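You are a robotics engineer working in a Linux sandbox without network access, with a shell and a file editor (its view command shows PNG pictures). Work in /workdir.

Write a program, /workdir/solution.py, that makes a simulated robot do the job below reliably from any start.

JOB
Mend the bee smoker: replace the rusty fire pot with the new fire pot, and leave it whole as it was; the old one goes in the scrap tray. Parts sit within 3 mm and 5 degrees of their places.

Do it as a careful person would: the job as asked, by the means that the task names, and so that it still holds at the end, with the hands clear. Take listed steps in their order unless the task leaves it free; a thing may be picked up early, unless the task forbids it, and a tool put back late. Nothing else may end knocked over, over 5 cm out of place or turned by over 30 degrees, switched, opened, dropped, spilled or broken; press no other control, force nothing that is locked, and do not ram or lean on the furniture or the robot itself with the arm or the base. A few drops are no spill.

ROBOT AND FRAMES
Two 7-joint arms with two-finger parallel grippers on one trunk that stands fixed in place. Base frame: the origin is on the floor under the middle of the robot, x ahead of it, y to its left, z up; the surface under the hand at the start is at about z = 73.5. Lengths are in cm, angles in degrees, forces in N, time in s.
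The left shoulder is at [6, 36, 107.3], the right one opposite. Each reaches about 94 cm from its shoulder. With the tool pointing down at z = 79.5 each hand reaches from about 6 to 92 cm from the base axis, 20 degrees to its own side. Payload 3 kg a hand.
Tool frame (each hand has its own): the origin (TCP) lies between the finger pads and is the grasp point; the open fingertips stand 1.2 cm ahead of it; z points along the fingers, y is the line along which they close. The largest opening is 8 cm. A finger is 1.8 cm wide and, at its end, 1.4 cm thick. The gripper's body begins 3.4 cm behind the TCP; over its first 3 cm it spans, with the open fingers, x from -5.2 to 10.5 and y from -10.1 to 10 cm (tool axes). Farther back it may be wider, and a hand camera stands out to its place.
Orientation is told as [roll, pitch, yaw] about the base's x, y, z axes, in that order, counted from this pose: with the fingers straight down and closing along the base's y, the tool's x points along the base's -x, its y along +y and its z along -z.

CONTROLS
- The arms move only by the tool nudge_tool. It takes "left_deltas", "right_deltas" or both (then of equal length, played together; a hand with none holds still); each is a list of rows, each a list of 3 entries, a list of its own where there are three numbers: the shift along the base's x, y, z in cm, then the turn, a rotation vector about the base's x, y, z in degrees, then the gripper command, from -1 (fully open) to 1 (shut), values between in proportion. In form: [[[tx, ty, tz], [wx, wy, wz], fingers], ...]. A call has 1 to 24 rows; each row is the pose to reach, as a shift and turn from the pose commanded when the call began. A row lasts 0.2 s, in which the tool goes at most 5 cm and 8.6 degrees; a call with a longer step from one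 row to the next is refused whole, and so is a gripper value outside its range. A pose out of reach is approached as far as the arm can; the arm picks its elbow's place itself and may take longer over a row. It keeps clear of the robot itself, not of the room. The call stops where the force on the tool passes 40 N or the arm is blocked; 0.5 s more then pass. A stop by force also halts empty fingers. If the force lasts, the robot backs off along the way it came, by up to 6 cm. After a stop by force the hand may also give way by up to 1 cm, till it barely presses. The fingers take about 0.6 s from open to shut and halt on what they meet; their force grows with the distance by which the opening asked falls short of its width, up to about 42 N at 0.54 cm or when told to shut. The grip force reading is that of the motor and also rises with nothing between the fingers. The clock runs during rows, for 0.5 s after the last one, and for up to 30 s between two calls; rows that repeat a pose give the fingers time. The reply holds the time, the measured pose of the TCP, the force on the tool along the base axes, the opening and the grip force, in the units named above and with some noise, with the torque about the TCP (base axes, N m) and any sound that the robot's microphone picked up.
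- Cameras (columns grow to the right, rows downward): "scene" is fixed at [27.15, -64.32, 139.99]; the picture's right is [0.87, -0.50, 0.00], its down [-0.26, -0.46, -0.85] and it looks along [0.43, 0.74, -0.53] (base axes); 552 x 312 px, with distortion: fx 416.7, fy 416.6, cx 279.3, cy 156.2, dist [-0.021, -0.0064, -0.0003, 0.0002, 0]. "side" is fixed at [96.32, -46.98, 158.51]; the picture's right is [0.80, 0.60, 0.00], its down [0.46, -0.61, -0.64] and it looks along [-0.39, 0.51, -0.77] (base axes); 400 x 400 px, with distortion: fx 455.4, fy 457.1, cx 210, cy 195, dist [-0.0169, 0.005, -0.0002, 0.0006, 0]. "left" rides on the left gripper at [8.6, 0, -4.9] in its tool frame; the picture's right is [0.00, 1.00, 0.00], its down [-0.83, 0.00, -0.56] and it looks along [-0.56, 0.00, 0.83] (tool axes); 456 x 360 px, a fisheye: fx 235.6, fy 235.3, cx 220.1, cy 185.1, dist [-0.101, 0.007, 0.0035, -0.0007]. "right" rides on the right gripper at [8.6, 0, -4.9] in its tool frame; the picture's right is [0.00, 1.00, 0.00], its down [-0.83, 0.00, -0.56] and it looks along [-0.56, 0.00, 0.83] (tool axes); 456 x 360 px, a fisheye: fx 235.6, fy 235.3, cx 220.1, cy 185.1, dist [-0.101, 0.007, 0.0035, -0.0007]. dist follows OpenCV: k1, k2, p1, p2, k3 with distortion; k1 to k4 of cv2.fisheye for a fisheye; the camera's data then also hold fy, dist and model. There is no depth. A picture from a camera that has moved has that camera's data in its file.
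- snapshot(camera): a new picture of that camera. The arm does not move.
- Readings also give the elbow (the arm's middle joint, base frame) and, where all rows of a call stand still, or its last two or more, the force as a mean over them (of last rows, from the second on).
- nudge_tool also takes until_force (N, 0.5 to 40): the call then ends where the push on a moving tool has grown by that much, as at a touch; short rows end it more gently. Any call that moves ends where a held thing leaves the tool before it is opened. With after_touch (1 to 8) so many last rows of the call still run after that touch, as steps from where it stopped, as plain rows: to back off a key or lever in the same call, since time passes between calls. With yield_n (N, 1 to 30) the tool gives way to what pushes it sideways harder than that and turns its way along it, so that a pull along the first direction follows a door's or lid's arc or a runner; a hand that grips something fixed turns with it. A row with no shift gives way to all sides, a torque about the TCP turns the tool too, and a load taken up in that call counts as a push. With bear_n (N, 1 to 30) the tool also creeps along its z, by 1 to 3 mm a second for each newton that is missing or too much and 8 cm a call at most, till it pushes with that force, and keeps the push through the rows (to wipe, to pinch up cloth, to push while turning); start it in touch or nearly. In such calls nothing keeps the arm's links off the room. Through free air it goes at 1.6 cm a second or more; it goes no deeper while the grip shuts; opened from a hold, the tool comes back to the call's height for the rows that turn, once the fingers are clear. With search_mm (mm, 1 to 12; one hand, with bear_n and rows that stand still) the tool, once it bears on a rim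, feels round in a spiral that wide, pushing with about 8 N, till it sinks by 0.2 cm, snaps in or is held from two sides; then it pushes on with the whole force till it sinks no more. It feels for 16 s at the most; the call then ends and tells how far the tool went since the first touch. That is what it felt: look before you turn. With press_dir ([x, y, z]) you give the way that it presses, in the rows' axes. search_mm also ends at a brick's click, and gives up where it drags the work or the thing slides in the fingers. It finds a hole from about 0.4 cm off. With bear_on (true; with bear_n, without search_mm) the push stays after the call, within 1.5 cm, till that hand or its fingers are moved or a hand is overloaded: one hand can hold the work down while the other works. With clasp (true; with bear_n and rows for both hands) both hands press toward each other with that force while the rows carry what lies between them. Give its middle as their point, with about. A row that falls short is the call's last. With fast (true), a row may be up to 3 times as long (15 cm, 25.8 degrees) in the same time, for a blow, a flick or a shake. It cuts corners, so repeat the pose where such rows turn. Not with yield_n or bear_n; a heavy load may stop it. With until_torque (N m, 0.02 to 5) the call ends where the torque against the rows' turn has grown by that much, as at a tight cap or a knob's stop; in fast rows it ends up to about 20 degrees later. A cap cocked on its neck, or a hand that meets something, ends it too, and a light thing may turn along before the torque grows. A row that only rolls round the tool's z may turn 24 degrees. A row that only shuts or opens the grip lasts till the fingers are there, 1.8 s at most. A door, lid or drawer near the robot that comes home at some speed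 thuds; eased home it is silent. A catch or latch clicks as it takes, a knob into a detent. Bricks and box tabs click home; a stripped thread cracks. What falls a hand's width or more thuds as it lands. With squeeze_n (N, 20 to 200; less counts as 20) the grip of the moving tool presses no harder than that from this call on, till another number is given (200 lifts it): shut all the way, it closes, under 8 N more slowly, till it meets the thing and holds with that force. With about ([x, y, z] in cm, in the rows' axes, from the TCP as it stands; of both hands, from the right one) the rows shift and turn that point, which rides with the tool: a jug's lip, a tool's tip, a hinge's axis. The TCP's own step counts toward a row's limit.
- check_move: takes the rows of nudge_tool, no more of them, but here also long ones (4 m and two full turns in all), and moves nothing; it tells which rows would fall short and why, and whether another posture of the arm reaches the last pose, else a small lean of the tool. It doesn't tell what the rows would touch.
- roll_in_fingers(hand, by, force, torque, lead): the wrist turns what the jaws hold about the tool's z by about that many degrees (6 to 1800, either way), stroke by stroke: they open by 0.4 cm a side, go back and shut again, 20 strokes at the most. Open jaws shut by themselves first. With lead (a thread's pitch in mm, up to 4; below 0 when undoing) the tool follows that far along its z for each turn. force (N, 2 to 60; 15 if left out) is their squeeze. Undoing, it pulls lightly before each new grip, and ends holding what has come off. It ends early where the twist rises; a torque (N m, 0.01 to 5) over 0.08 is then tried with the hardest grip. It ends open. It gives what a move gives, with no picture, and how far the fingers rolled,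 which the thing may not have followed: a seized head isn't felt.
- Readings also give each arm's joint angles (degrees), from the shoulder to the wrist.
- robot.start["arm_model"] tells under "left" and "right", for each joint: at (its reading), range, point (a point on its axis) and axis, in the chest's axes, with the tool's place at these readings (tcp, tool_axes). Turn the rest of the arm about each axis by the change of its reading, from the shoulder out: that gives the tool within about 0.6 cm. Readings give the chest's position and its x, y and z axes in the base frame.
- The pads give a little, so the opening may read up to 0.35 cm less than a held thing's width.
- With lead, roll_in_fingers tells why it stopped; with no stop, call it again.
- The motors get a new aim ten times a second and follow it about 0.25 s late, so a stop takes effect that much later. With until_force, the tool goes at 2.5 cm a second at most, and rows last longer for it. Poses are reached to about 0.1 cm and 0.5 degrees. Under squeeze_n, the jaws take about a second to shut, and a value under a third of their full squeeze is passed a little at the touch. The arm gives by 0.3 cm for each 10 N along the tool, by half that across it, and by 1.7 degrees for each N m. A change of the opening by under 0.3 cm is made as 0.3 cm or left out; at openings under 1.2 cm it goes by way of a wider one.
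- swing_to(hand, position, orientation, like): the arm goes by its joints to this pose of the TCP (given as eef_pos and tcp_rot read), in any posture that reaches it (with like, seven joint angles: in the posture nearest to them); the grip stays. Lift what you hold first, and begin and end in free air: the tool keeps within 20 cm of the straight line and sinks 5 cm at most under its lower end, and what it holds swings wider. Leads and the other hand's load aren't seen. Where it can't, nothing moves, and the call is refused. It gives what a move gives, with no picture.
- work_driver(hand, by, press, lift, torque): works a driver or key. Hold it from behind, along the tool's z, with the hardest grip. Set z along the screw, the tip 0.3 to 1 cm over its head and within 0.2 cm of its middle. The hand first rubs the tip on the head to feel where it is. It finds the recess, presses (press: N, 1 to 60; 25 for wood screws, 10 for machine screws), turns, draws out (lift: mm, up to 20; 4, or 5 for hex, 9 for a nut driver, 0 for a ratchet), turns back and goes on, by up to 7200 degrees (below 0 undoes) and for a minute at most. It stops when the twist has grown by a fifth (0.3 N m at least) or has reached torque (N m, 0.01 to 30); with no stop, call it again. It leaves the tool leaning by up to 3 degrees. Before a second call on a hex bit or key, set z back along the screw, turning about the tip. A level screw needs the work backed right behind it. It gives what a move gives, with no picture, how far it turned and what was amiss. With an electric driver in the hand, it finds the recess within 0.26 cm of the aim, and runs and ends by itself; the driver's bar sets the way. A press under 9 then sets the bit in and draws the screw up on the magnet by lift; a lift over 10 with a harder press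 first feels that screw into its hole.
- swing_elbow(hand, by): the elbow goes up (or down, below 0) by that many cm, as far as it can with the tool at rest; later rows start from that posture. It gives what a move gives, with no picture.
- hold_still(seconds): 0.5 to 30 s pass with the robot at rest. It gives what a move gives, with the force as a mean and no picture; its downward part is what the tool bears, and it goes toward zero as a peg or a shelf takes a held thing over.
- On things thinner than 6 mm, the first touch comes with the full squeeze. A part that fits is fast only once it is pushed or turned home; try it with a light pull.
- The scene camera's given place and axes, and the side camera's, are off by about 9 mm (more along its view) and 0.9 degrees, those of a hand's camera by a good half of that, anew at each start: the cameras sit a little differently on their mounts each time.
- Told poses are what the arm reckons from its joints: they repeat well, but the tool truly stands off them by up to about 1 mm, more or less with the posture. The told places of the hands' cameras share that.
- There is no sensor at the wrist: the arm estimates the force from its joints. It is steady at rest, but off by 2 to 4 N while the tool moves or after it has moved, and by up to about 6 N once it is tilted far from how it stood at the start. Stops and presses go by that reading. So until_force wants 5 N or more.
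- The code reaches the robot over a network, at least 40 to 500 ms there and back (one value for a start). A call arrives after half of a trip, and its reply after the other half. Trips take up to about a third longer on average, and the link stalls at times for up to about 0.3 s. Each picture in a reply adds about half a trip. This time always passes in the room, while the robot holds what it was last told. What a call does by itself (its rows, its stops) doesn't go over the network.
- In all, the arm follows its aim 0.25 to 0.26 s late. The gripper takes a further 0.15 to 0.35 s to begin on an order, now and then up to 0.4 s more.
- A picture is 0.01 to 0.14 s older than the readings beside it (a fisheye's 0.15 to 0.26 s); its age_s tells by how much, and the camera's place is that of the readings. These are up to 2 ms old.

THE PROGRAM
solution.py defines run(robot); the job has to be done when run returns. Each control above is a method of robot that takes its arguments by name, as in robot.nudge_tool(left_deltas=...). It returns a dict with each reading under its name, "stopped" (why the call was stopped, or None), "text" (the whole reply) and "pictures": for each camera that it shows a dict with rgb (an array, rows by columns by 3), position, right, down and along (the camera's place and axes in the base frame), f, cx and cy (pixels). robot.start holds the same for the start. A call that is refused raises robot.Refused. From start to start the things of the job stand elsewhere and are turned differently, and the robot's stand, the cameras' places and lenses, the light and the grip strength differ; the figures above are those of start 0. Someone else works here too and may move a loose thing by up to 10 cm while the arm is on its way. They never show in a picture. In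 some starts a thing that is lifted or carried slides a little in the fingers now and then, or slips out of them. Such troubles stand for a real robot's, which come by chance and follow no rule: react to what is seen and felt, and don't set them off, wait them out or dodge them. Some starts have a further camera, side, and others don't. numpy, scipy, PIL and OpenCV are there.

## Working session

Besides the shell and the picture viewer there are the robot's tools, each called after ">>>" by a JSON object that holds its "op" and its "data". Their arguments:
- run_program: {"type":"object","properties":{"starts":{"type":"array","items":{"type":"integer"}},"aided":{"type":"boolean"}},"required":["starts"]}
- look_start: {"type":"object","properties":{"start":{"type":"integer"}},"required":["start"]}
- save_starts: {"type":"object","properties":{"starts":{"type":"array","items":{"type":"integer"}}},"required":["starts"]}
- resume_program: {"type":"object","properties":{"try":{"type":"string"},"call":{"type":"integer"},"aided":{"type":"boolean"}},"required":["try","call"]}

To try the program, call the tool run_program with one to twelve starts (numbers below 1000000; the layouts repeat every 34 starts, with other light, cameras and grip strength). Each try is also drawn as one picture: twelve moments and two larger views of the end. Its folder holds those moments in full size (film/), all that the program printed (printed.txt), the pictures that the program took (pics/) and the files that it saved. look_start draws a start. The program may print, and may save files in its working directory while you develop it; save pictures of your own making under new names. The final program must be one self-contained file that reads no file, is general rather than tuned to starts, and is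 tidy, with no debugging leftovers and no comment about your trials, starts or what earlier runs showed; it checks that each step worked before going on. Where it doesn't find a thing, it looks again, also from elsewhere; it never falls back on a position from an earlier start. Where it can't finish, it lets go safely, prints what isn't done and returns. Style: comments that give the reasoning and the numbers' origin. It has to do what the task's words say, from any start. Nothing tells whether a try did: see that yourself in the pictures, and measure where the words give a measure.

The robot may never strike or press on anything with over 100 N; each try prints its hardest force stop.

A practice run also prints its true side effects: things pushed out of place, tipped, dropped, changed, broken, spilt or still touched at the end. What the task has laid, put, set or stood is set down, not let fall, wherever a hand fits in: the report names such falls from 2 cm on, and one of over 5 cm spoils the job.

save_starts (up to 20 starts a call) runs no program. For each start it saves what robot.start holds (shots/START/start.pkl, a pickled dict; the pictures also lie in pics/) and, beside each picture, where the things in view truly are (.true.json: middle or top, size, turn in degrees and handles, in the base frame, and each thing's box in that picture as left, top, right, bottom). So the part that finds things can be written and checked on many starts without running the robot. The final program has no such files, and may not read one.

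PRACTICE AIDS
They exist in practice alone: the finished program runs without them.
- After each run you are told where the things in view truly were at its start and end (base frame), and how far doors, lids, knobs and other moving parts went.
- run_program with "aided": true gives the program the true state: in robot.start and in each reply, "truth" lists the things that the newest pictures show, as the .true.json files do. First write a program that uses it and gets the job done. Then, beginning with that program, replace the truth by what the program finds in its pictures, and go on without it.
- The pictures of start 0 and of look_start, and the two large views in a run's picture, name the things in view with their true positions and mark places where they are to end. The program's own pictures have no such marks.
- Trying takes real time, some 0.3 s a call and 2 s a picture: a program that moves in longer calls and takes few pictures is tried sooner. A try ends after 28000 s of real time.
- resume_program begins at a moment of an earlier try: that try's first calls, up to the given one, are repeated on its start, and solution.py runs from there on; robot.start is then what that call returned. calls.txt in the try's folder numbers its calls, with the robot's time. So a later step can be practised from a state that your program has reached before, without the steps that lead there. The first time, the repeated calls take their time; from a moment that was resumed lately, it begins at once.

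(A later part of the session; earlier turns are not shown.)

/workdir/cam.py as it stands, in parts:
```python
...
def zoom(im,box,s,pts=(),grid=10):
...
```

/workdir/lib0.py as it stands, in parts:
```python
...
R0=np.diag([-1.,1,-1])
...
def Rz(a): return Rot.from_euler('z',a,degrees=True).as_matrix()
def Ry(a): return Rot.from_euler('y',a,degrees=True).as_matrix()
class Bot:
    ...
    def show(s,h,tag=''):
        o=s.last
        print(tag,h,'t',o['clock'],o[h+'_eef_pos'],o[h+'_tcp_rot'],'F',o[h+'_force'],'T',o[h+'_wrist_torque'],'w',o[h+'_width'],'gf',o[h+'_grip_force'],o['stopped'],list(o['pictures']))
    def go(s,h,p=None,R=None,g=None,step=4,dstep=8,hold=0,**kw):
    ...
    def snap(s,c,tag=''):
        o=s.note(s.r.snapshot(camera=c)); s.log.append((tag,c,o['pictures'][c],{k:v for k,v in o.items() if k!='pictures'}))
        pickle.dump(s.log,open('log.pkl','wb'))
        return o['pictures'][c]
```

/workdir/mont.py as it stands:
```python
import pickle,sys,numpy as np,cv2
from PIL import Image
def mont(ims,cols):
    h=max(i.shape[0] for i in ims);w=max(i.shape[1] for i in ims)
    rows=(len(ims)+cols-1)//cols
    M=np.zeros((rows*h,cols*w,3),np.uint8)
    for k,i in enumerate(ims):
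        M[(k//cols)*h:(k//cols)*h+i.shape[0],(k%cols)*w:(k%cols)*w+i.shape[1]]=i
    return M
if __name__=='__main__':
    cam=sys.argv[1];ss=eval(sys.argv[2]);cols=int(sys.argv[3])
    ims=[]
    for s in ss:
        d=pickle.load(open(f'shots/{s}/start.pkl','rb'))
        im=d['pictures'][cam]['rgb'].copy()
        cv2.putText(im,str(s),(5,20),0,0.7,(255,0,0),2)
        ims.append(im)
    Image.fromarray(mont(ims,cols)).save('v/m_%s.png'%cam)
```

View /workdir/v/a.png

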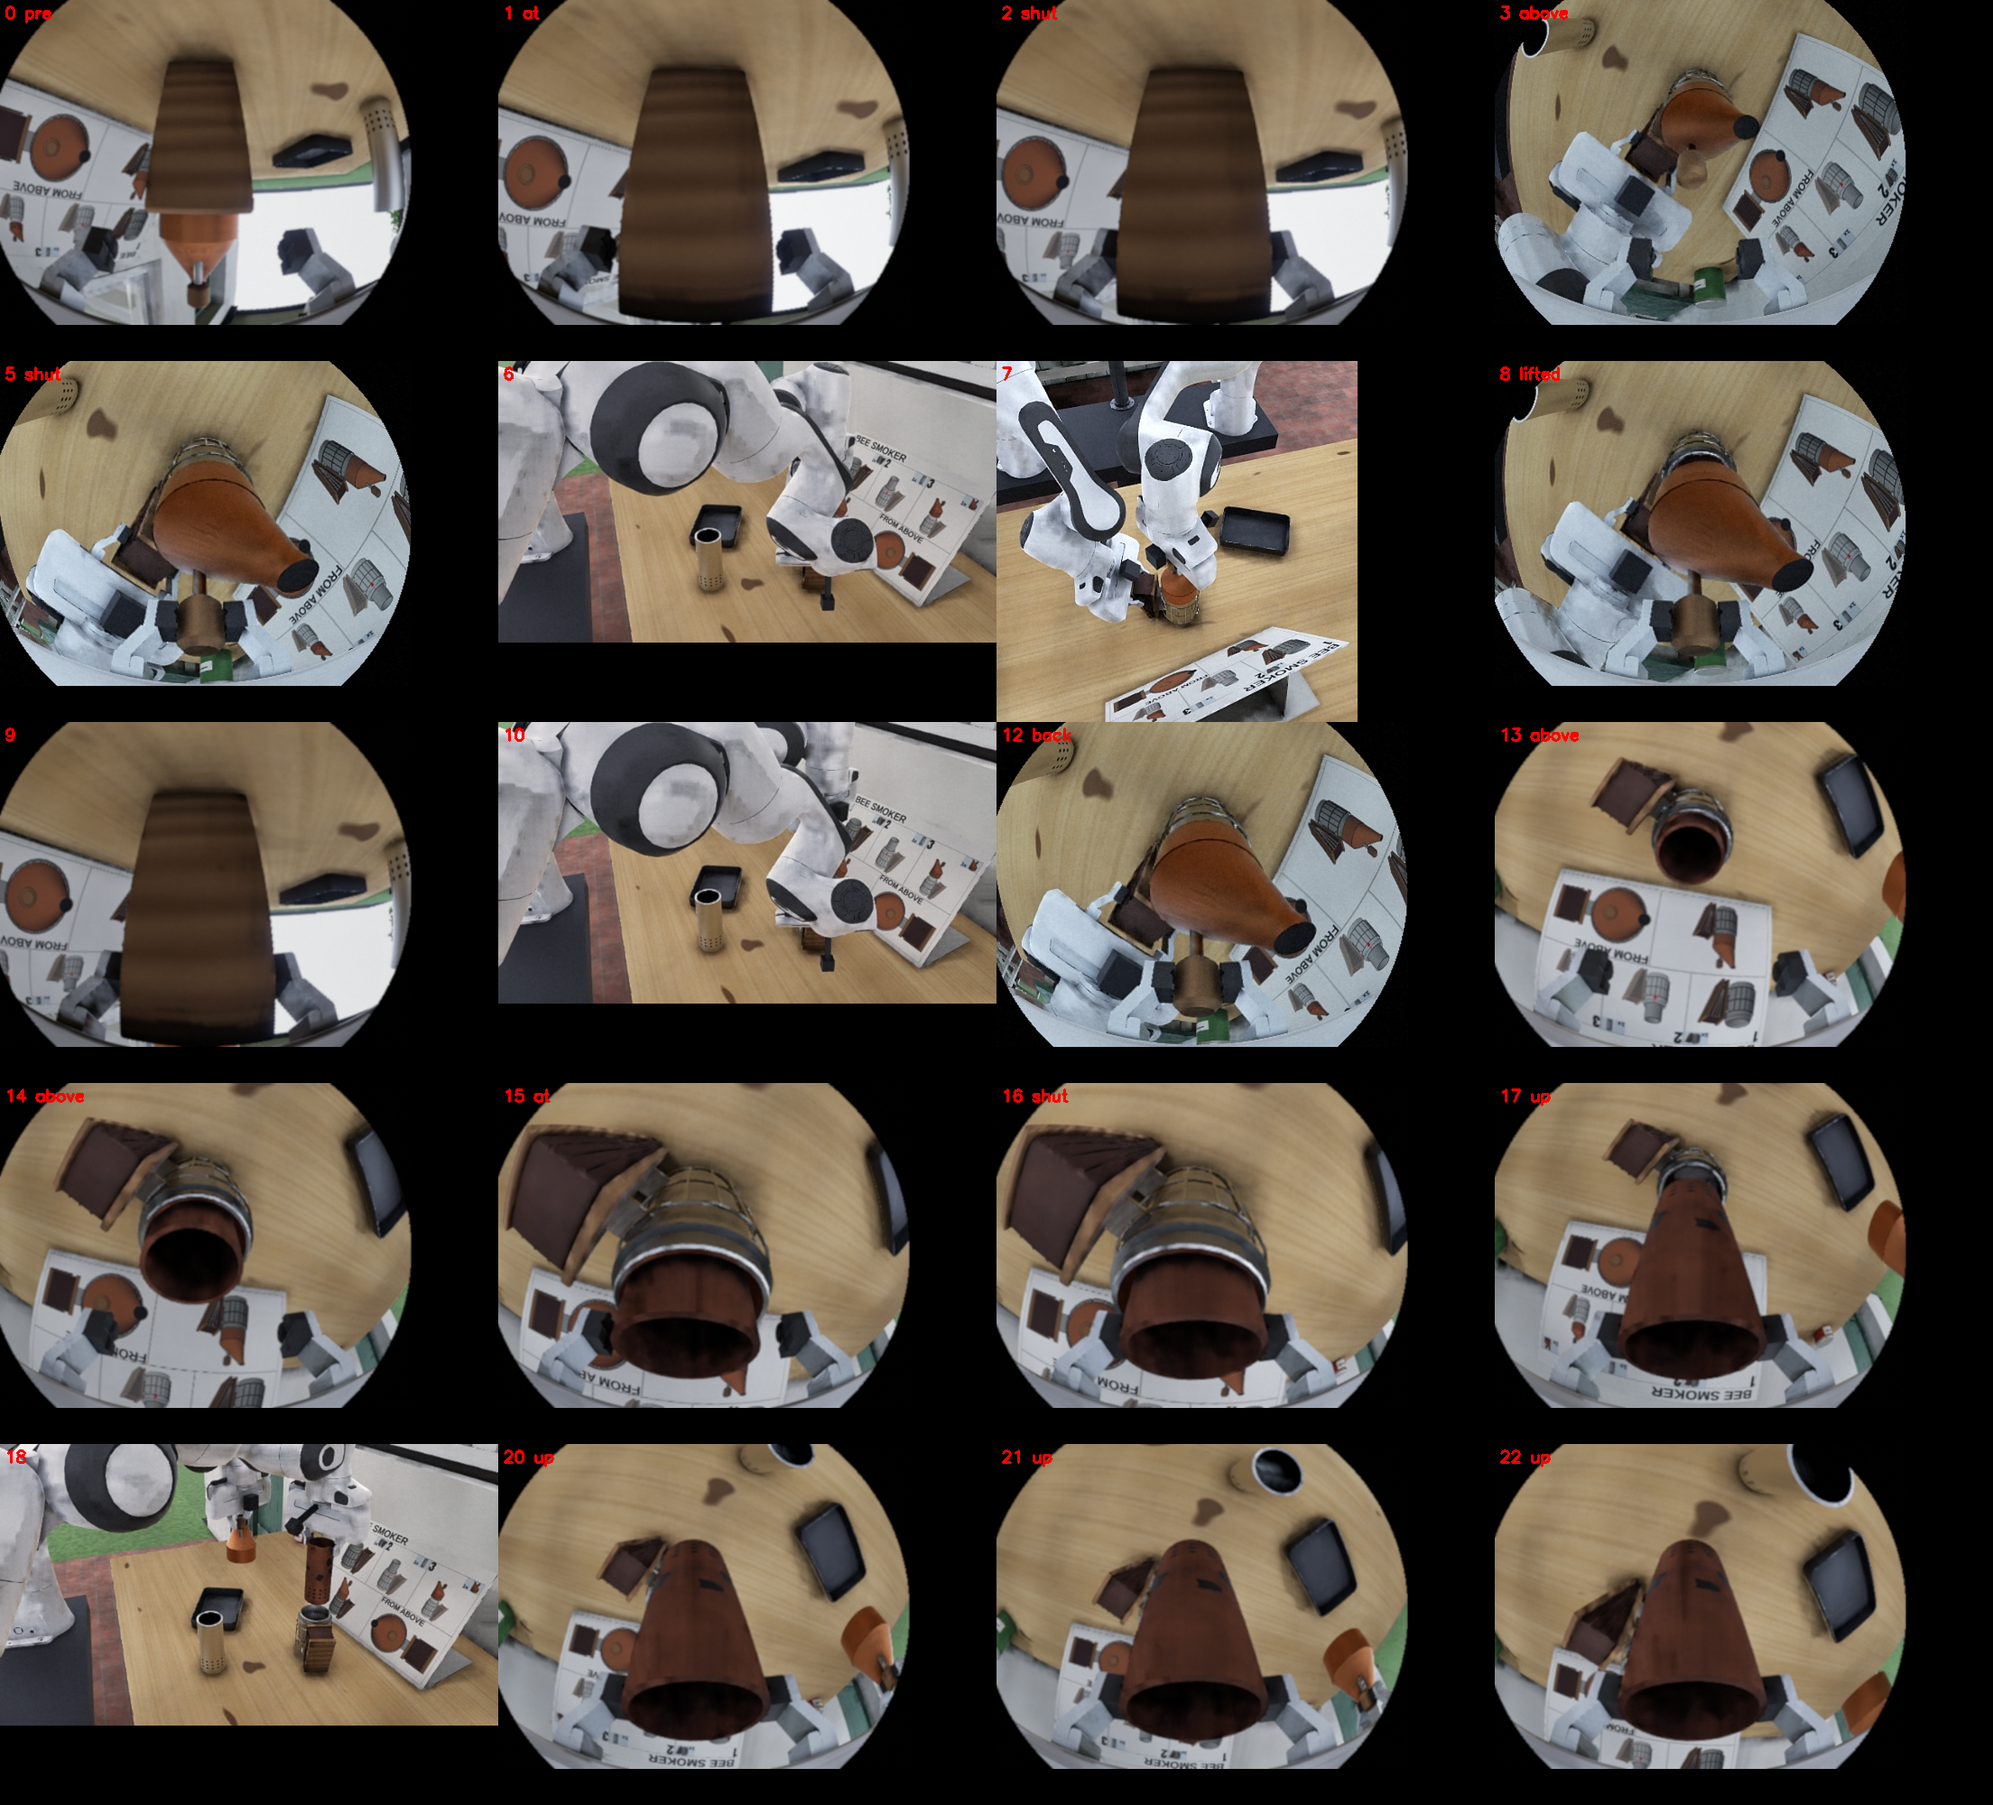

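```bash
cd /workdir; head -22 runs/006_start12/calls.txt; cat > e4.py <<'E'
def run(robot):
    b=Bot(robot)
    h='left'; p=b.p[h].copy()
    def tr():
        for n in ('bee smoker','smoker nozzle'):
            t=b.truth.get(n)
            if t: print('     ',n,t['centre'],t['yaw'],t['tilt'],t['foot_top_z'])
    b.snap(h); tr()
    for dz in (.3,0.6,1,1.4,1.8,2.1,2.4,2.8,4):
        o=b.go(h,p+[0,0,dz],hold=2); b.show('right'); print(o['text'].split('chest axes')[-1][60:]); b.snap('side');b.snap(h); tr()
E
cat lib0.py e4.py > solution.py
```

```text
1 3.2 s nudge_tool
2 4.9 s nudge_tool
3 5.2 s snapshot
4 8.5 s nudge_tool
5 8.8 s snapshot
6 11.3 s nudge_tool
7 11.6 s snapshot
8 14.8 s nudge_tool
9 15.0 s snapshot
10 16.6 s nudge_tool
11 16.9 s snapshot
12 19.6 s nudge_tool
13 19.9 s snapshot
14 20.4 s snapshot
15 20.8 s snapshot
16 22.3 s nudge_tool
17 23.7 s nudge_tool
18 25.1 s nudge_tool
19 26.5 s nudge_tool
20 27.9 s nudge_tool
21 29.3 s nudge_tool
22 30.7 s nudge_tool
```

>>> {"op": "resume_program", "data": {"try": "006_start12", "call": 12, "aided": true}}

```text
start 12: the program ran to its end; ended at 41 s after 28 calls; force stops 0; side effects: porch smoker can is still touched; porch smoker nozzle is still touched; picture: runs/007_start12/film.png
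truly, at the start (base frame, cm): bee smoker middle [66.5, -12.5, 79.9], turned -97.0 degrees; new fire pot middle [44.9, 5.3, 80.7], turned -113.0 degrees; smoker nozzle middle [66.9, -8.5, 91.0], turned -97.0 degrees; porch scrap top [63.7, 12.5, 73.9], turned 156.0 degrees; scrap tray middle [63.7, 12.5, 75.0], turned 156.0 degrees
truly, at the end (base frame, cm): bee smoker middle [66.5, -12.3, 80.1], turned -97.0 degrees; new fire pot middle [44.9, 5.3, 80.7], turned -113.0 degrees; smoker nozzle middle [67.1, -8.4, 95.2], turned -97.0 degrees; rusty fire pot middle [66.9, -8.8, 81.5], turned -97.0 degrees; porch scrap top [63.7, 12.5, 73.9], turned 156.0 degrees; scrap tray middle [63.7, 12.5, 75.0], turned 156.0 degrees; smoker leaflet middle [96.5, 14.6, 86.8], turned -102.0 degrees
, -10.03, 96.6] [-0.3, 0.1, -51.9] F [-1.0, -2.7, -8.1] T [-0.04, 0.14, 0.08] w 2.22 gf 37.6 None []
 right t 26.0 [65.84, -17.91, 84.11] [0.1, -45.4, 82.8] F [2.8, 3.7, 4.1] T [0.19, 0.41, 0.16] w 5.79 gf 38.2 None []

      bee smoker [66.5, -12.2, 80.4] -97.0 3 [73.6, 87.2]
      smoker nozzle [67.0, -8.5, 92.0] -97.0 1 [85.9, 98.0]
go left t 28.3 [66.76, -10.02, 97.09] [-0.8, -0.2, -51.8] F [-1.5, -1.6, -6.8] T [-0.41, 0.22, -0.09] w 2.22 gf 38.2 None []
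 right t 28.3 [65.83, -17.89, 84.04] [0.1, -45.5, 82.6] F [3.1, 4.4, 2.0] T [0.24, 0.31, 0.24] w 5.79 gf 38.1 None []

      bee smoker [66.5, -12.1, 80.5] -97.0 5 [73.5, 87.6]
      smoker nozzle [67.0, -8.5, 92.5] -97.0 1 [86.3, 98.6]
go left t 30.6 [66.78, -10.04, 97.5] [-0.9, -0.3, -51.8] F [-1.3, -2.8, -5.9] T [-0.3, 0.34, 0.11] w 2.22 gf 37.7 None []
 right t 30.6 [65.83, -17.89, 84.01] [0.2, -45.5, 82.6] F [3.2, 4.7, 1.4] T [0.17, 0.34, 0.2] w 5.79 gf 38.0 None []

      bee smoker [66.5, -12.0, 80.7] -97.0 7 [73.4, 88.0]
      smoker nozzle [67.0, -8.6, 92.9] -97.0 1 [86.7, 99.0]
go left t 32.8 [66.86, -9.98, 97.95] [-0.1, 0.1, -51.9] F [-0.5, -0.4, 0.6] T [0.08, 0.04, -0.1] w 2.22 gf 38.1 None []
 right t 32.8 [65.83, -17.98, 83.83] [0.1, -44.7, 82.9] F [2.2, 2.7, 0.3] T [-0.4, 0.49, 0.27] w 5.79 gf 38.3 None []

heard: pop
      bee smoker [66.5, -12.3, 80.1] -97.0 3 [73.3, 86.9]
      smoker nozzle [67.1, -8.5, 93.3] -97.0 1 [87.2, 99.4]
go left t 35.1 [66.83, -9.97, 98.22] [-0.1, 0.1, -52.0] F [-0.8, 0.5, 0.9] T [-0.05, -0.05, -0.06] w 2.22 gf 38.0 None []
 right t 35.1 [65.83, -17.97, 83.85] [0.0, -44.8, 82.9] F [2.3, 2.6, 0.2] T [-0.39, 0.47, 0.27] w 5.79 gf 38.1 None []

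      bee smoker [66.5, -12.3, 80.1] -97.0 3 [73.3, 86.9]
      smoker nozzle [67.1, -8.4, 93.6] -97.0 1 [87.6, 99.7]
go left t 37.4 [66.81, -9.95, 98.66] [-0.1, 0.1, -52.0] F [0.0, 0.8, 0.3] T [-0.1, 0.04, 0.01] w 2.22 gf 38.4 None []
 right t 37.4 [65.83, -17.96, 83.85] [0.0, -44.8, 82.9] F [2.3, 2.5, 0.2] T [-0.39, 0.47, 0.27] w 5.79 gf 38.5 None []

      bee smoker [66.5, -12.3, 80.1] -97.0 3 [73.3, 86.9]
      smoker nozzle [67.1, -8.4, 94.0] -97.0 1 [88.0, 100.1]
go left t 39.6 [66.84, -9.96, 99.8] [-0.1, 0.1, -52.0] F [1.4, 0.1, -0.2] T [0.03, 0.12, -0.07] w 2.22 gf 38.0 None []
 right t 39.6 [65.83, -17.96, 83.85] [0.0, -44.8, 82.9] F [2.3, 2.7, 0.3] T [-0.4, 0.48, 0.27] w 5.79 gf 37.8 None []

      bee smoker [66.5, -12.3, 80.1] -97.0 3 [73.3, 86.9]
      smoker nozzle [67.1, -8.4, 95.2] -97.0 1 [89.1, 101.2]
```

```bash
cd /workdir; head -16 runs/007_start12/printed.txt | cut -c1-200; cat > t.py <<'E'
from cam import *
L=pickle.load(open('runs/007_start12/log.pkl','rb'))
ims=[zoom(L[i][2]['rgb'],(130,50,300,220),2.5) for i in (0,4,6,8,10,12,14,18)]
ims+=[cv2.resize(L[i][2]['rgb'],(425,425)) for i in (1,7,9,17)]
Image.fromarray(mont(ims,4)).save('v/a.png')
E
python3 t.py
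```

```text
      bee smoker [66.5, -12.5, 79.9] -97.0 0 [73.5, 86.4]
      smoker nozzle [67.0, -8.4, 91.0] -97.0 1 [85.0, 97.1]
go left t 21.5 [66.78, -9.99, 95.68] [-0.1, 0.2, -52.0] F [-2.3, -0.4, -7.3] T [-0.15, 0.04, 0.02] w 2.22 gf 38.0 None []
 right t 21.5 [65.82, -17.92, 84.05] [0.1, -45.2, 82.9] F [3.1, 3.2, 2.8] T [-0.04, 0.34, 0.44] w 5.79 gf 38.0 None []

      bee smoker [66.5, -12.4, 80.0] -97.0 0 [73.6, 86.4]
      smoker nozzle [67.0, -8.4, 91.1] -97.0 0 [85.0, 97.1]
go left t 23.7 [66.76, -10.03, 95.92] [-0.2, 0.2, -51.9] F [-0.5, 0.2, -9.3] T [-0.19, 0.07, -0.01] w 2.22 gf 38.1 None []
 right t 23.7 [65.84, -17.95, 84.1] [0.0, -45.5, 82.9] F [3.0, 3.0, 4.2] T [0.16, 0.42, 0.42] w 5.79 gf 37.6 None []

      bee smoker [66.5, -12.4, 80.1] -97.0 1 [73.6, 86.6]
      smoker nozzle [67.0, -8.5, 91.3] -97.0 0 [85.3, 97.4]
go left t 26.0 [66.76, -10.03, 96.6] [-0.3, 0.1, -51.9] F [-1.0, -2.7, -8.1] T [-0.04, 0.14, 0.08] w 2.22 gf 37.6 None []
 right t 26.0 [65.84, -17.91, 84.11] [0.1, -45.4, 82.8] F [2.8, 3.7, 4.1] T [0.19, 0.41, 0.16] w 5.79 gf 38.2 None []

      bee smoker [66.5, -12.2, 80.4] -97.0 3 [73.6, 87.2]
```

View /workdir/v/a.png

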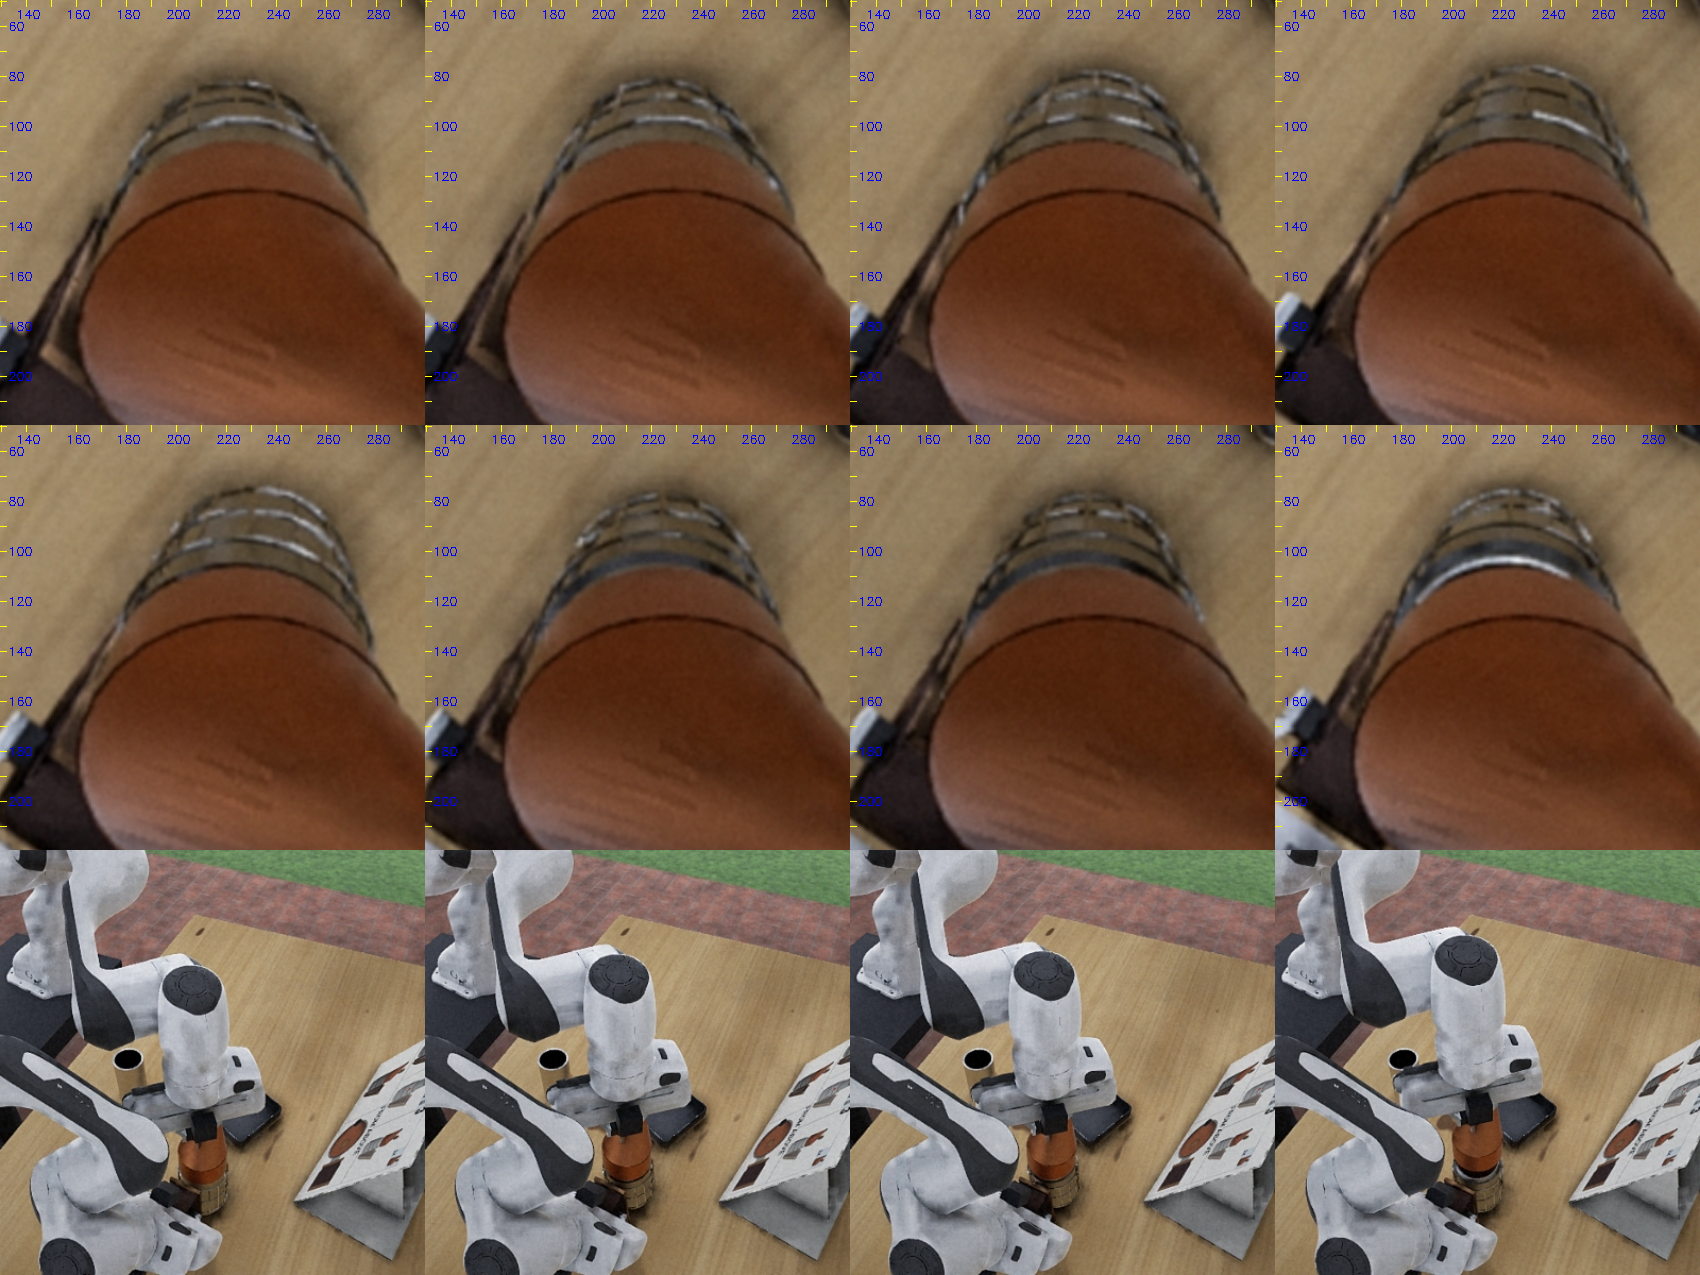

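```bash
cd /workdir; cat > e5.py <<'E'
def run(robot):
    b=Bot(robot)
    T=b.truth
    def tr():
        for n in ('bee smoker','smoker nozzle','rusty fire pot'):
            t=b.truth.get(n)
            if t: print('     ',n,t['centre'],t['yaw'],t['tilt'],t['foot_top_z'])
    sm=T['bee smoker']; yaw=sm['yaw']; ex=Rz(yaw)[:,0]
    c=np.array(sm['centre'])-3.75*ex; c[2]=0
    k=c+1.2*ex
    R=Rz(yaw+160)@Ry(-55)@R0
    hp=c+7.3*ex+[0,0,86.3+1.4]-R[:,2]*[1,1,0]*0.5
    b.go('right',hp+[0,0,14]-R[:,2]*6,R,g=1)
    b.go('right',hp+[0,0,1.5],R); b.snap('right','pre')
    o=b.go('right',hp-[0,0,2],R,step=.3,until_force=5); b.snap('right','at'); tr()
    h='left'
    R=Rz(yaw+45)@R0
    b.go(h,k+[0,0,104],R,g=-0.1); b.snap(h,'above')
    b.go(h,k+[0,0,95.6]); 
    b.go(h,g=1,hold=5); b.snap(h,'shut'); tr()
    b.snap('scene'); b.snap('side')
    p=b.p[h].copy()
    for dz in (.3,0.6,1,1.4,1.8,2.1,2.4,2.8,3.4,4,6):
        o=b.go(h,p+[0,0,dz],hold=2); b.show('right'); print(o['text'].split('chest axes')[-1][60:]); b.snap(h); tr()
    b.go('right',hp+[0,0,3]); b.snap(h); tr()
E
cat lib0.py e5.py > solution.py
```

```text
(no output)
```

>>> {"op": "run_program", "data": {"starts": [12,17,20], "aided": true}}

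```text
start 12: the program ran to its end; ended at 40 s after 36 calls; force stops 0; side effects: porch smoker nozzle is still touched; picture: runs/008_start12/film.png
truly, at the start (base frame, cm): bee smoker middle [66.5, -12.5, 79.9], turned -97.0 degrees; new fire pot middle [44.9, 5.3, 80.7], turned -113.0 degrees; smoker nozzle middle [66.9, -8.5, 91.0], turned -97.0 degrees; porch scrap top [63.7, 12.5, 73.9], turned 156.0 degrees; scrap tray middle [63.7, 12.5, 75.0], turned 156.0 degrees
truly, at the end (base frame, cm): bee smoker middle [66.8, -9.9, 79.9], turned -97.0 degrees; new fire pot middle [44.9, 5.3, 80.7], turned -113.0 degrees; smoker nozzle middle [67.0, -8.3, 97.0], turned -97.0 degrees; rusty fire pot middle [67.4, -6.1, 81.1], turned -97.0 degrees; porch scrap top [63.7, 12.5, 73.9], turned 156.0 degrees; scrap tray middle [63.7, 12.5, 75.0], turned 156.0 degrees; smoker leaflet middle [96.5, 14.6, 86.8], turned -102.0 degrees
moker [66.7, -11.0, 80.5] -97.0 10 [72.9, 88.1]
      smoker nozzle [67.1, -8.3, 93.3] -97.0 0 [87.2, 99.3]
go left t 30.6 [66.81, -9.92, 98.22] [0.0, 0.0, -52.0] F [1.5, 1.6, -0.6] T [0.15, 0.19, 0.11] w 2.22 gf 38.2 None []
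 right t 30.6 [65.91, -16.34, 87.36] [0.0, -55.2, 63.1] F [2.4, 1.8, 0.0] T [0.16, 0.45, 0.31] w 0.0 gf 28.5 None []

      bee smoker [66.8, -10.4, 80.2] -97.0 4 [73.2, 87.1]
      smoker nozzle [67.0, -8.3, 93.6] -97.0 1 [87.5, 99.7]
      rusty fire pot [67.2, -7.1, 81.8] -96.0 7 [74.2, 89.3]
go left t 32.4 [66.81, -9.87, 98.59] [-0.1, 0.0, -52.0] F [1.1, 0.9, -0.5] T [0.13, 0.22, -0.07] w 2.22 gf 38.2 None []
 right t 32.4 [65.91, -16.34, 87.35] [0.0, -55.2, 63.1] F [2.4, 1.9, -0.1] T [0.18, 0.43, 0.31] w 0.0 gf 28.6 None []

      bee smoker [66.8, -10.3, 80.1] -97.0 4 [73.2, 87.0]
      smoker nozzle [67.0, -8.2, 94.0] -97.0 1 [87.9, 100.1]
      rusty fire pot [67.2, -7.0, 81.7] -96.0 7 [74.2, 89.3]
go left t 34.2 [66.83, -9.93, 99.12] [-0.1, 0.0, -52.0] F [0.2, 0.6, 0.2] T [0.06, 0.14, -0.05] w 2.22 gf 38.1 None []
 right t 34.2 [65.91, -16.34, 87.35] [0.0, -55.2, 63.1] F [2.5, 1.7, -0.1] T [0.18, 0.44, 0.32] w 0.0 gf 28.5 None []

      bee smoker [66.8, -10.3, 80.1] -97.0 4 [73.3, 87.0]
      smoker nozzle [67.0, -8.3, 94.5] -97.0 1 [88.4, 100.6]
      rusty fire pot [67.2, -7.0, 81.7] -96.0 6 [74.2, 89.3]
go left t 36.1 [66.81, -9.96, 99.74] [-0.3, -0.2, -52.0] F [-1.2, -1.1, -0.4] T [0.16, -0.02, 0.02] w 2.22 gf 38.0 None []
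 right t 36.1 [65.91, -16.32, 87.39] [0.0, -55.2, 63.1] F [2.4, 2.9, 0.9] T [0.06, 0.45, 0.31] w 0.0 gf 28.5 None []

      bee smoker [66.8, -9.9, 79.9] -97.0 0 [73.5, 86.3]
      smoker nozzle [67.0, -8.3, 95.1] -97.0 1 [89.0, 101.2]
      rusty fire pot [67.3, -6.1, 81.2] -97.0 0 [73.9, 88.4]
go left t 37.9 [66.79, -9.95, 101.63] [-0.2, -0.2, -52.0] F [-1.6, -0.2, -0.8] T [-0.02, -0.03, -0.03] w 2.22 gf 38.2 None []
 right t 37.9 [65.91, -16.34, 87.39] [0.0, -55.2, 63.1] F [2.5, 2.9, 1.1] T [0.06, 0.45, 0.3] w 0.0 gf 28.1 None []

      bee smoker [66.8, -9.9, 79.9] -97.0 0 [73.5, 86.3]
      smoker nozzle [67.0, -8.3, 97.0] -97.0 1 [90.9, 103.1]
      rusty fire pot [67.3, -6.1, 81.2] -97.0 0 [73.9, 88.4]
go right t 39.4 [65.84, -16.47, 90.68] [0.1, -55.1, 63.0] F [2.8, 1.5, 0.0] T [0.02, 0.51, 0.29] w 0.0 gf 28.8 None []
      bee smoker [66.8, -9.9, 79.9] -97.0 0 [73.5, 86.3]
      smoker nozzle [67.0, -8.3, 97.0] -97.0 1 [90.9, 103.1]
      rusty fire pot [67.4, -6.1, 81.1] -97.0 0 [73.9, 88.4]

start 17: the program ran to its end; ended at 43 s after 36 calls; force stops 0; side effects: porch smoker nozzle is still touched; picture: runs/008_start17/film.png
truly, at the start (base frame, cm): bee smoker middle [65.9, -4.0, 79.9], turned -115.0 degrees; new fire pot middle [51.4, -16.4, 80.7], turned -40.0 degrees; smoker nozzle middle [67.6, -0.3, 91.0], turned -115.0 degrees; porch scrap top [61.3, 23.9, 73.9], turned -90.0 degrees; scrap tray middle [61.3, 23.9, 75.0], turned -90.0 degrees
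truly, at the end (base frame, cm): bee smoker middle [67.6, -0.6, 79.9], turned -114.0 degrees; new fire pot middle [51.4, -16.4, 80.8], turned -40.0 degrees; smoker nozzle middle [67.7, -0.1, 97.1], turned -115.0 degrees; rusty fire pot middle [69.2, 2.9, 81.1], turned -115.0 degrees; porch scrap top [61.3, 23.9, 73.9], turned -90.0 degrees; smoker leaflet middle [97.3, -0.9, 86.8], turned -95.0 degrees; scrap tray middle [61.3, 23.9, 75.0], turned -90.0 degrees
1, 44.9] F [-1.2, 3.7, 4.3] T [-0.45, -0.1, -0.13] w 0.0 gf 32.7 None []

      bee smoker [66.7, -2.8, 80.7] -115.0 10 [72.9, 88.4]
      smoker nozzle [67.8, -0.2, 92.9] -115.0 2 [86.8, 99.1]
go left t 32.0 [67.02, -1.7, 97.96] [0.0, -0.1, -69.9] F [-2.8, 0.7, -2.2] T [-0.14, -0.25, -0.14] w 2.23 gf 43.3 None []
 right t 32.0 [64.13, -7.48, 87.4] [-0.3, -55.0, 45.0] F [-1.5, 4.2, 2.4] T [-0.38, -0.01, -0.13] w 0.0 gf 32.8 None []

heard: pop
      bee smoker [66.9, -2.6, 80.7] -115.0 13 [72.6, 88.9]
      smoker nozzle [67.8, -0.2, 93.4] -115.0 1 [87.3, 99.5]
go left t 34.1 [66.99, -1.72, 98.36] [0.0, 0.1, -69.9] F [-0.1, 0.4, -0.3] T [0.0, -0.06, -0.13] w 2.23 gf 42.9 None []
 right t 34.1 [64.14, -7.48, 87.42] [-0.3, -55.0, 45.0] F [-1.4, 4.2, 2.3] T [-0.38, -0.01, -0.14] w 0.0 gf 32.6 None []

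      bee smoker [66.8, -2.2, 80.6] -114.0 13 [72.6, 88.6]
      smoker nozzle [67.7, -0.2, 93.8] -115.0 1 [87.7, 100.0]
go left t 36.3 [66.99, -1.69, 98.98] [0.1, 0.2, -69.9] F [1.2, -1.4, -0.6] T [0.24, 0.06, -0.14] w 2.23 gf 42.2 None []
 right t 36.3 [64.14, -7.48, 87.42] [-0.3, -55.0, 45.0] F [-1.5, 4.2, 2.3] T [-0.39, -0.01, -0.14] w 0.0 gf 32.6 None []

      bee smoker [67.1, -1.5, 80.3] -114.0 7 [73.0, 87.6]
      smoker nozzle [67.7, -0.1, 94.4] -115.0 2 [88.2, 100.6]
      rusty fire pot [68.5, 1.4, 82.1] -113.0 10 [74.4, 89.8]
go left t 38.4 [67.0, -1.69, 99.56] [0.1, 0.2, -69.9] F [-0.3, 1.1, -0.9] T [0.03, -0.12, -0.1] w 2.23 gf 43.1 None []
 right t 38.4 [64.13, -7.48, 87.42] [-0.3, -55.0, 45.0] F [-1.4, 4.2, 2.4] T [-0.4, 0.01, -0.13] w 0.0 gf 32.7 None []

      bee smoker [67.2, -1.5, 80.3] -114.0 7 [73.1, 87.6]
      smoker nozzle [67.7, -0.1, 95.0] -115.0 2 [88.8, 101.3]
      rusty fire pot [68.5, 1.5, 82.1] -113.0 10 [74.4, 89.8]
go left t 40.6 [66.97, -1.71, 101.61] [-0.1, 0.1, -69.9] F [-0.3, -1.2, 0.0] T [0.14, -0.02, -0.08] w 2.23 gf 43.3 None []
 right t 40.6 [64.13, -7.47, 87.45] [-0.3, -55.1, 45.0] F [-1.3, 4.4, 3.5] T [-0.39, 0.12, 0.06] w 0.0 gf 32.6 None []

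      bee smoker [67.3, -1.1, 80.1] -114.0 3 [73.3, 86.9]
      smoker nozzle [67.7, -0.2, 97.1] -115.0 2 [90.9, 103.3]
      rusty fire pot [68.9, 2.2, 81.6] -114.0 3 [74.2, 89.0]
go right t 42.4 [64.08, -7.5, 90.66] [-0.2, -54.9, 44.9] F [-0.6, 3.9, 1.6] T [-0.25, 0.02, 0.0] w 0.0 gf 32.8 None []
      bee smoker [67.6, -0.6, 79.9] -114.0 0 [73.5, 86.3]
      smoker nozzle [67.7, -0.1, 97.1] -115.0 2 [90.9, 103.3]
      rusty fire pot [69.2, 2.9, 81.1] -115.0 0 [73.9, 88.4]

start 20: the program ran to its end; ended at 30 s after 36 calls; force stops 0; side effects: porch smoker nozzle is still touched; picture: runs/008_start20/film.png
truly, at the start (base frame, cm): bee smoker middle [67.4, 6.9, 79.9], turned -76.0 degrees; new fire pot middle [52.7, -1.5, 80.7], turned -41.0 degrees; smoker nozzle middle [66.5, 10.8, 91.0], turned -76.0 degrees; porch scrap top [52.0, 29.2, 73.9], turned -74.0 degrees; scrap tray middle [52.0, 29.2, 75.0], turned -74.0 degrees; smoker leaflet middle [95.9, -1.2, 86.8], turned -95.0 degrees
truly, at the end (base frame, cm): bee smoker middle [66.7, 9.7, 79.9], turned -76.0 degrees; new fire pot middle [52.7, -1.5, 80.7], turned -41.0 degrees; smoker nozzle middle [66.4, 11.0, 97.0], turned -76.0 degrees; rusty fire pot middle [65.9, 13.3, 81.1], turned -75.0 degrees; porch scrap top [52.0, 29.2, 73.9], turned -74.0 degrees; smoker leaflet middle [95.9, -1.2, 86.8], turned -95.0 degrees; scrap tray middle [52.0, 29.2, 75.0], turned -74.0 degrees
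oker [67.1, 8.4, 80.5] -76.0 11 [72.8, 88.3]
      smoker nozzle [66.5, 10.9, 93.4] -76.0 1 [87.4, 99.5]
go left t 23.1 [66.83, 9.39, 98.29] [-0.4, -0.1, -30.9] F [0.1, 1.1, -0.4] T [0.03, -0.11, 0.08] w 2.21 gf 31.2 None []
 right t 23.1 [68.22, 3.04, 87.33] [0.1, -55.0, 83.8] F [0.6, 0.2, -2.5] T [-0.02, -0.04, 0.21] w 0.0 gf 23.8 None []

      bee smoker [66.9, 9.1, 80.2] -75.0 6 [73.1, 87.3]
      smoker nozzle [66.4, 11.0, 93.7] -76.0 1 [87.6, 99.8]
      rusty fire pot [66.1, 12.2, 81.9] -75.0 8 [74.3, 89.5]
go left t 24.4 [66.82, 9.41, 98.62] [-0.4, -0.1, -30.9] F [-0.1, 0.7, -1.4] T [-0.12, -0.1, 0.09] w 2.21 gf 31.0 None []
 right t 24.4 [68.22, 3.04, 87.33] [0.1, -55.0, 83.8] F [0.6, 0.2, -2.6] T [-0.02, -0.05, 0.21] w 0.0 gf 24.5 None []

      bee smoker [66.9, 9.1, 80.2] -75.0 5 [73.1, 87.3]
      smoker nozzle [66.4, 11.0, 94.1] -76.0 1 [88.0, 100.2]
      rusty fire pot [66.1, 12.3, 81.9] -75.0 7 [74.3, 89.5]
go left t 25.8 [66.82, 9.44, 99.21] [-0.3, -0.1, -30.9] F [-0.1, -0.5, -1.2] T [0.1, -0.19, 0.08] w 2.21 gf 30.5 None []
 right t 25.8 [68.22, 3.04, 87.33] [0.1, -55.0, 83.8] F [0.6, 0.2, -2.6] T [-0.02, -0.04, 0.2] w 0.0 gf 23.7 None []

      bee smoker [66.9, 9.2, 80.2] -75.0 5 [73.2, 87.2]
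      smoker nozzle [66.4, 11.0, 94.7] -76.0 1 [88.5, 100.8]
      rusty fire pot [66.1, 12.3, 81.8] -75.0 7 [74.2, 89.4]
go left t 27.1 [66.74, 9.34, 99.57] [0.0, -0.1, -30.9] F [0.4, -0.6, -1.4] T [-0.18, -0.03, -0.02] w 2.21 gf 31.2 None []
 right t 27.1 [68.21, 3.05, 87.38] [0.0, -55.0, 83.9] F [-0.4, -0.6, -1.1] T [0.01, -0.13, 0.18] w 0.0 gf 24.1 None []
, 1.0]]
      bee smoker [66.8, 9.6, 80.0] -75.0 1 [73.4, 86.5]
      smoker nozzle [66.4, 11.0, 95.1] -76.0 1 [89.0, 101.2]
      rusty fire pot [65.9, 13.1, 81.3] -75.0 1 [74.0, 88.6]
go left t 28.4 [66.77, 9.36, 101.57] [0.0, -0.1, -30.9] F [-0.7, -0.1, -1.9] T [-0.14, 0.08, -0.05] w 2.21 gf 31.1 None []
 right t 28.4 [68.21, 3.04, 87.37] [0.0, -55.0, 83.9] F [0.1, -0.4, -1.3] T [0.0, -0.14, 0.18] w 0.0 gf 24.0 None []

      bee smoker [66.8, 9.6, 80.0] -75.0 1 [73.4, 86.5]
      smoker nozzle [66.4, 11.0, 97.0] -76.0 1 [90.9, 103.1]
      rusty fire pot [65.9, 13.1, 81.3] -75.0 1 [74.0, 88.6]
go right t 29.4 [68.2, 2.98, 90.66] [0.2, -54.9, 83.7] F [-0.6, -1.5, -1.9] T [0.05, -0.02, 0.11] w 0.0 gf 23.8 None []
      bee smoker [66.7, 9.7, 79.9] -76.0 0 [73.5, 86.3]
      smoker nozzle [66.4, 11.0, 97.0] -76.0 1 [90.9, 103.1]
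      rusty fire pot [65.9, 13.3, 81.1] -75.0 0 [73.9, 88.4]
```

```bash
cd /workdir; cat > e6.py <<'E'
def run(robot):
    b=Bot(robot)
    T=b.truth
    def tr(tag=''):
        b.snap(h)
        print('   TR',tag,[(n[:8],t['centre'],t['yaw'],t['tilt']) for n in ('bee smoker','smoker nozzle') for t in [b.truth[n]]])
    h='right'
    b.go('left',[45,40,115])
    for name,side,cd,press in [('spout,y',180,180,0.1),('spout,45',180,135,0.1),('bell,y',0,180,0.1),('side',90,180,0.1),('bell,45',0,135,0.1)]:
        b.go(h,[b.p[h][0],b.p[h][1],104],g=-0.1); b.snap(h)
        sm=T['bee smoker']; yaw=sm['yaw']; ex=Rz(yaw)[:,0]
        c=np.array(sm['centre'])-3.75*ex; c[2]=0
        k=c+1.2*ex
        R=Rz(yaw+cd)@R0
        b.go(h,k+[0,0,104],R)
        b.go(h,k+[0,0,95.6]); 
        b.go(h,g=1,hold=5); tr(name)
        p=b.p[h].copy()
        u=Rz(yaw+side)[:,0]; piv=c+3.6*u+[0,0,85]; ax=np.cross([0,0,1],u)
        popped=False
        for a in (2,4,6,8,10,12,14):
            Q=Rot.from_rotvec(a*ax,degrees=True).as_matrix()
            o=b.go(h,piv+Q@(p-piv)-[0,0,press],Q@R,dstep=1); print(o['text'].split('chest axes')[-1][70:]); tr(a)
            if 'pop' in o['text']: popped=True; break
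        if popped:
            b.go(h,p+[0,0,1.6],R,step=.5,dstep=3); tr('up')
            o=b.go(h,p+[0,0,-1.2],R,step=.3,until_force=20); print(o['text'].split('chest axes')[-1][70:]); tr('down')
        b.go(h,p,R,dstep=3)
        b.go(h,g=-0.1,hold=4); tr('end')
E
cat lib0.py e6.py > solution.py
```

```text
(no output)
```

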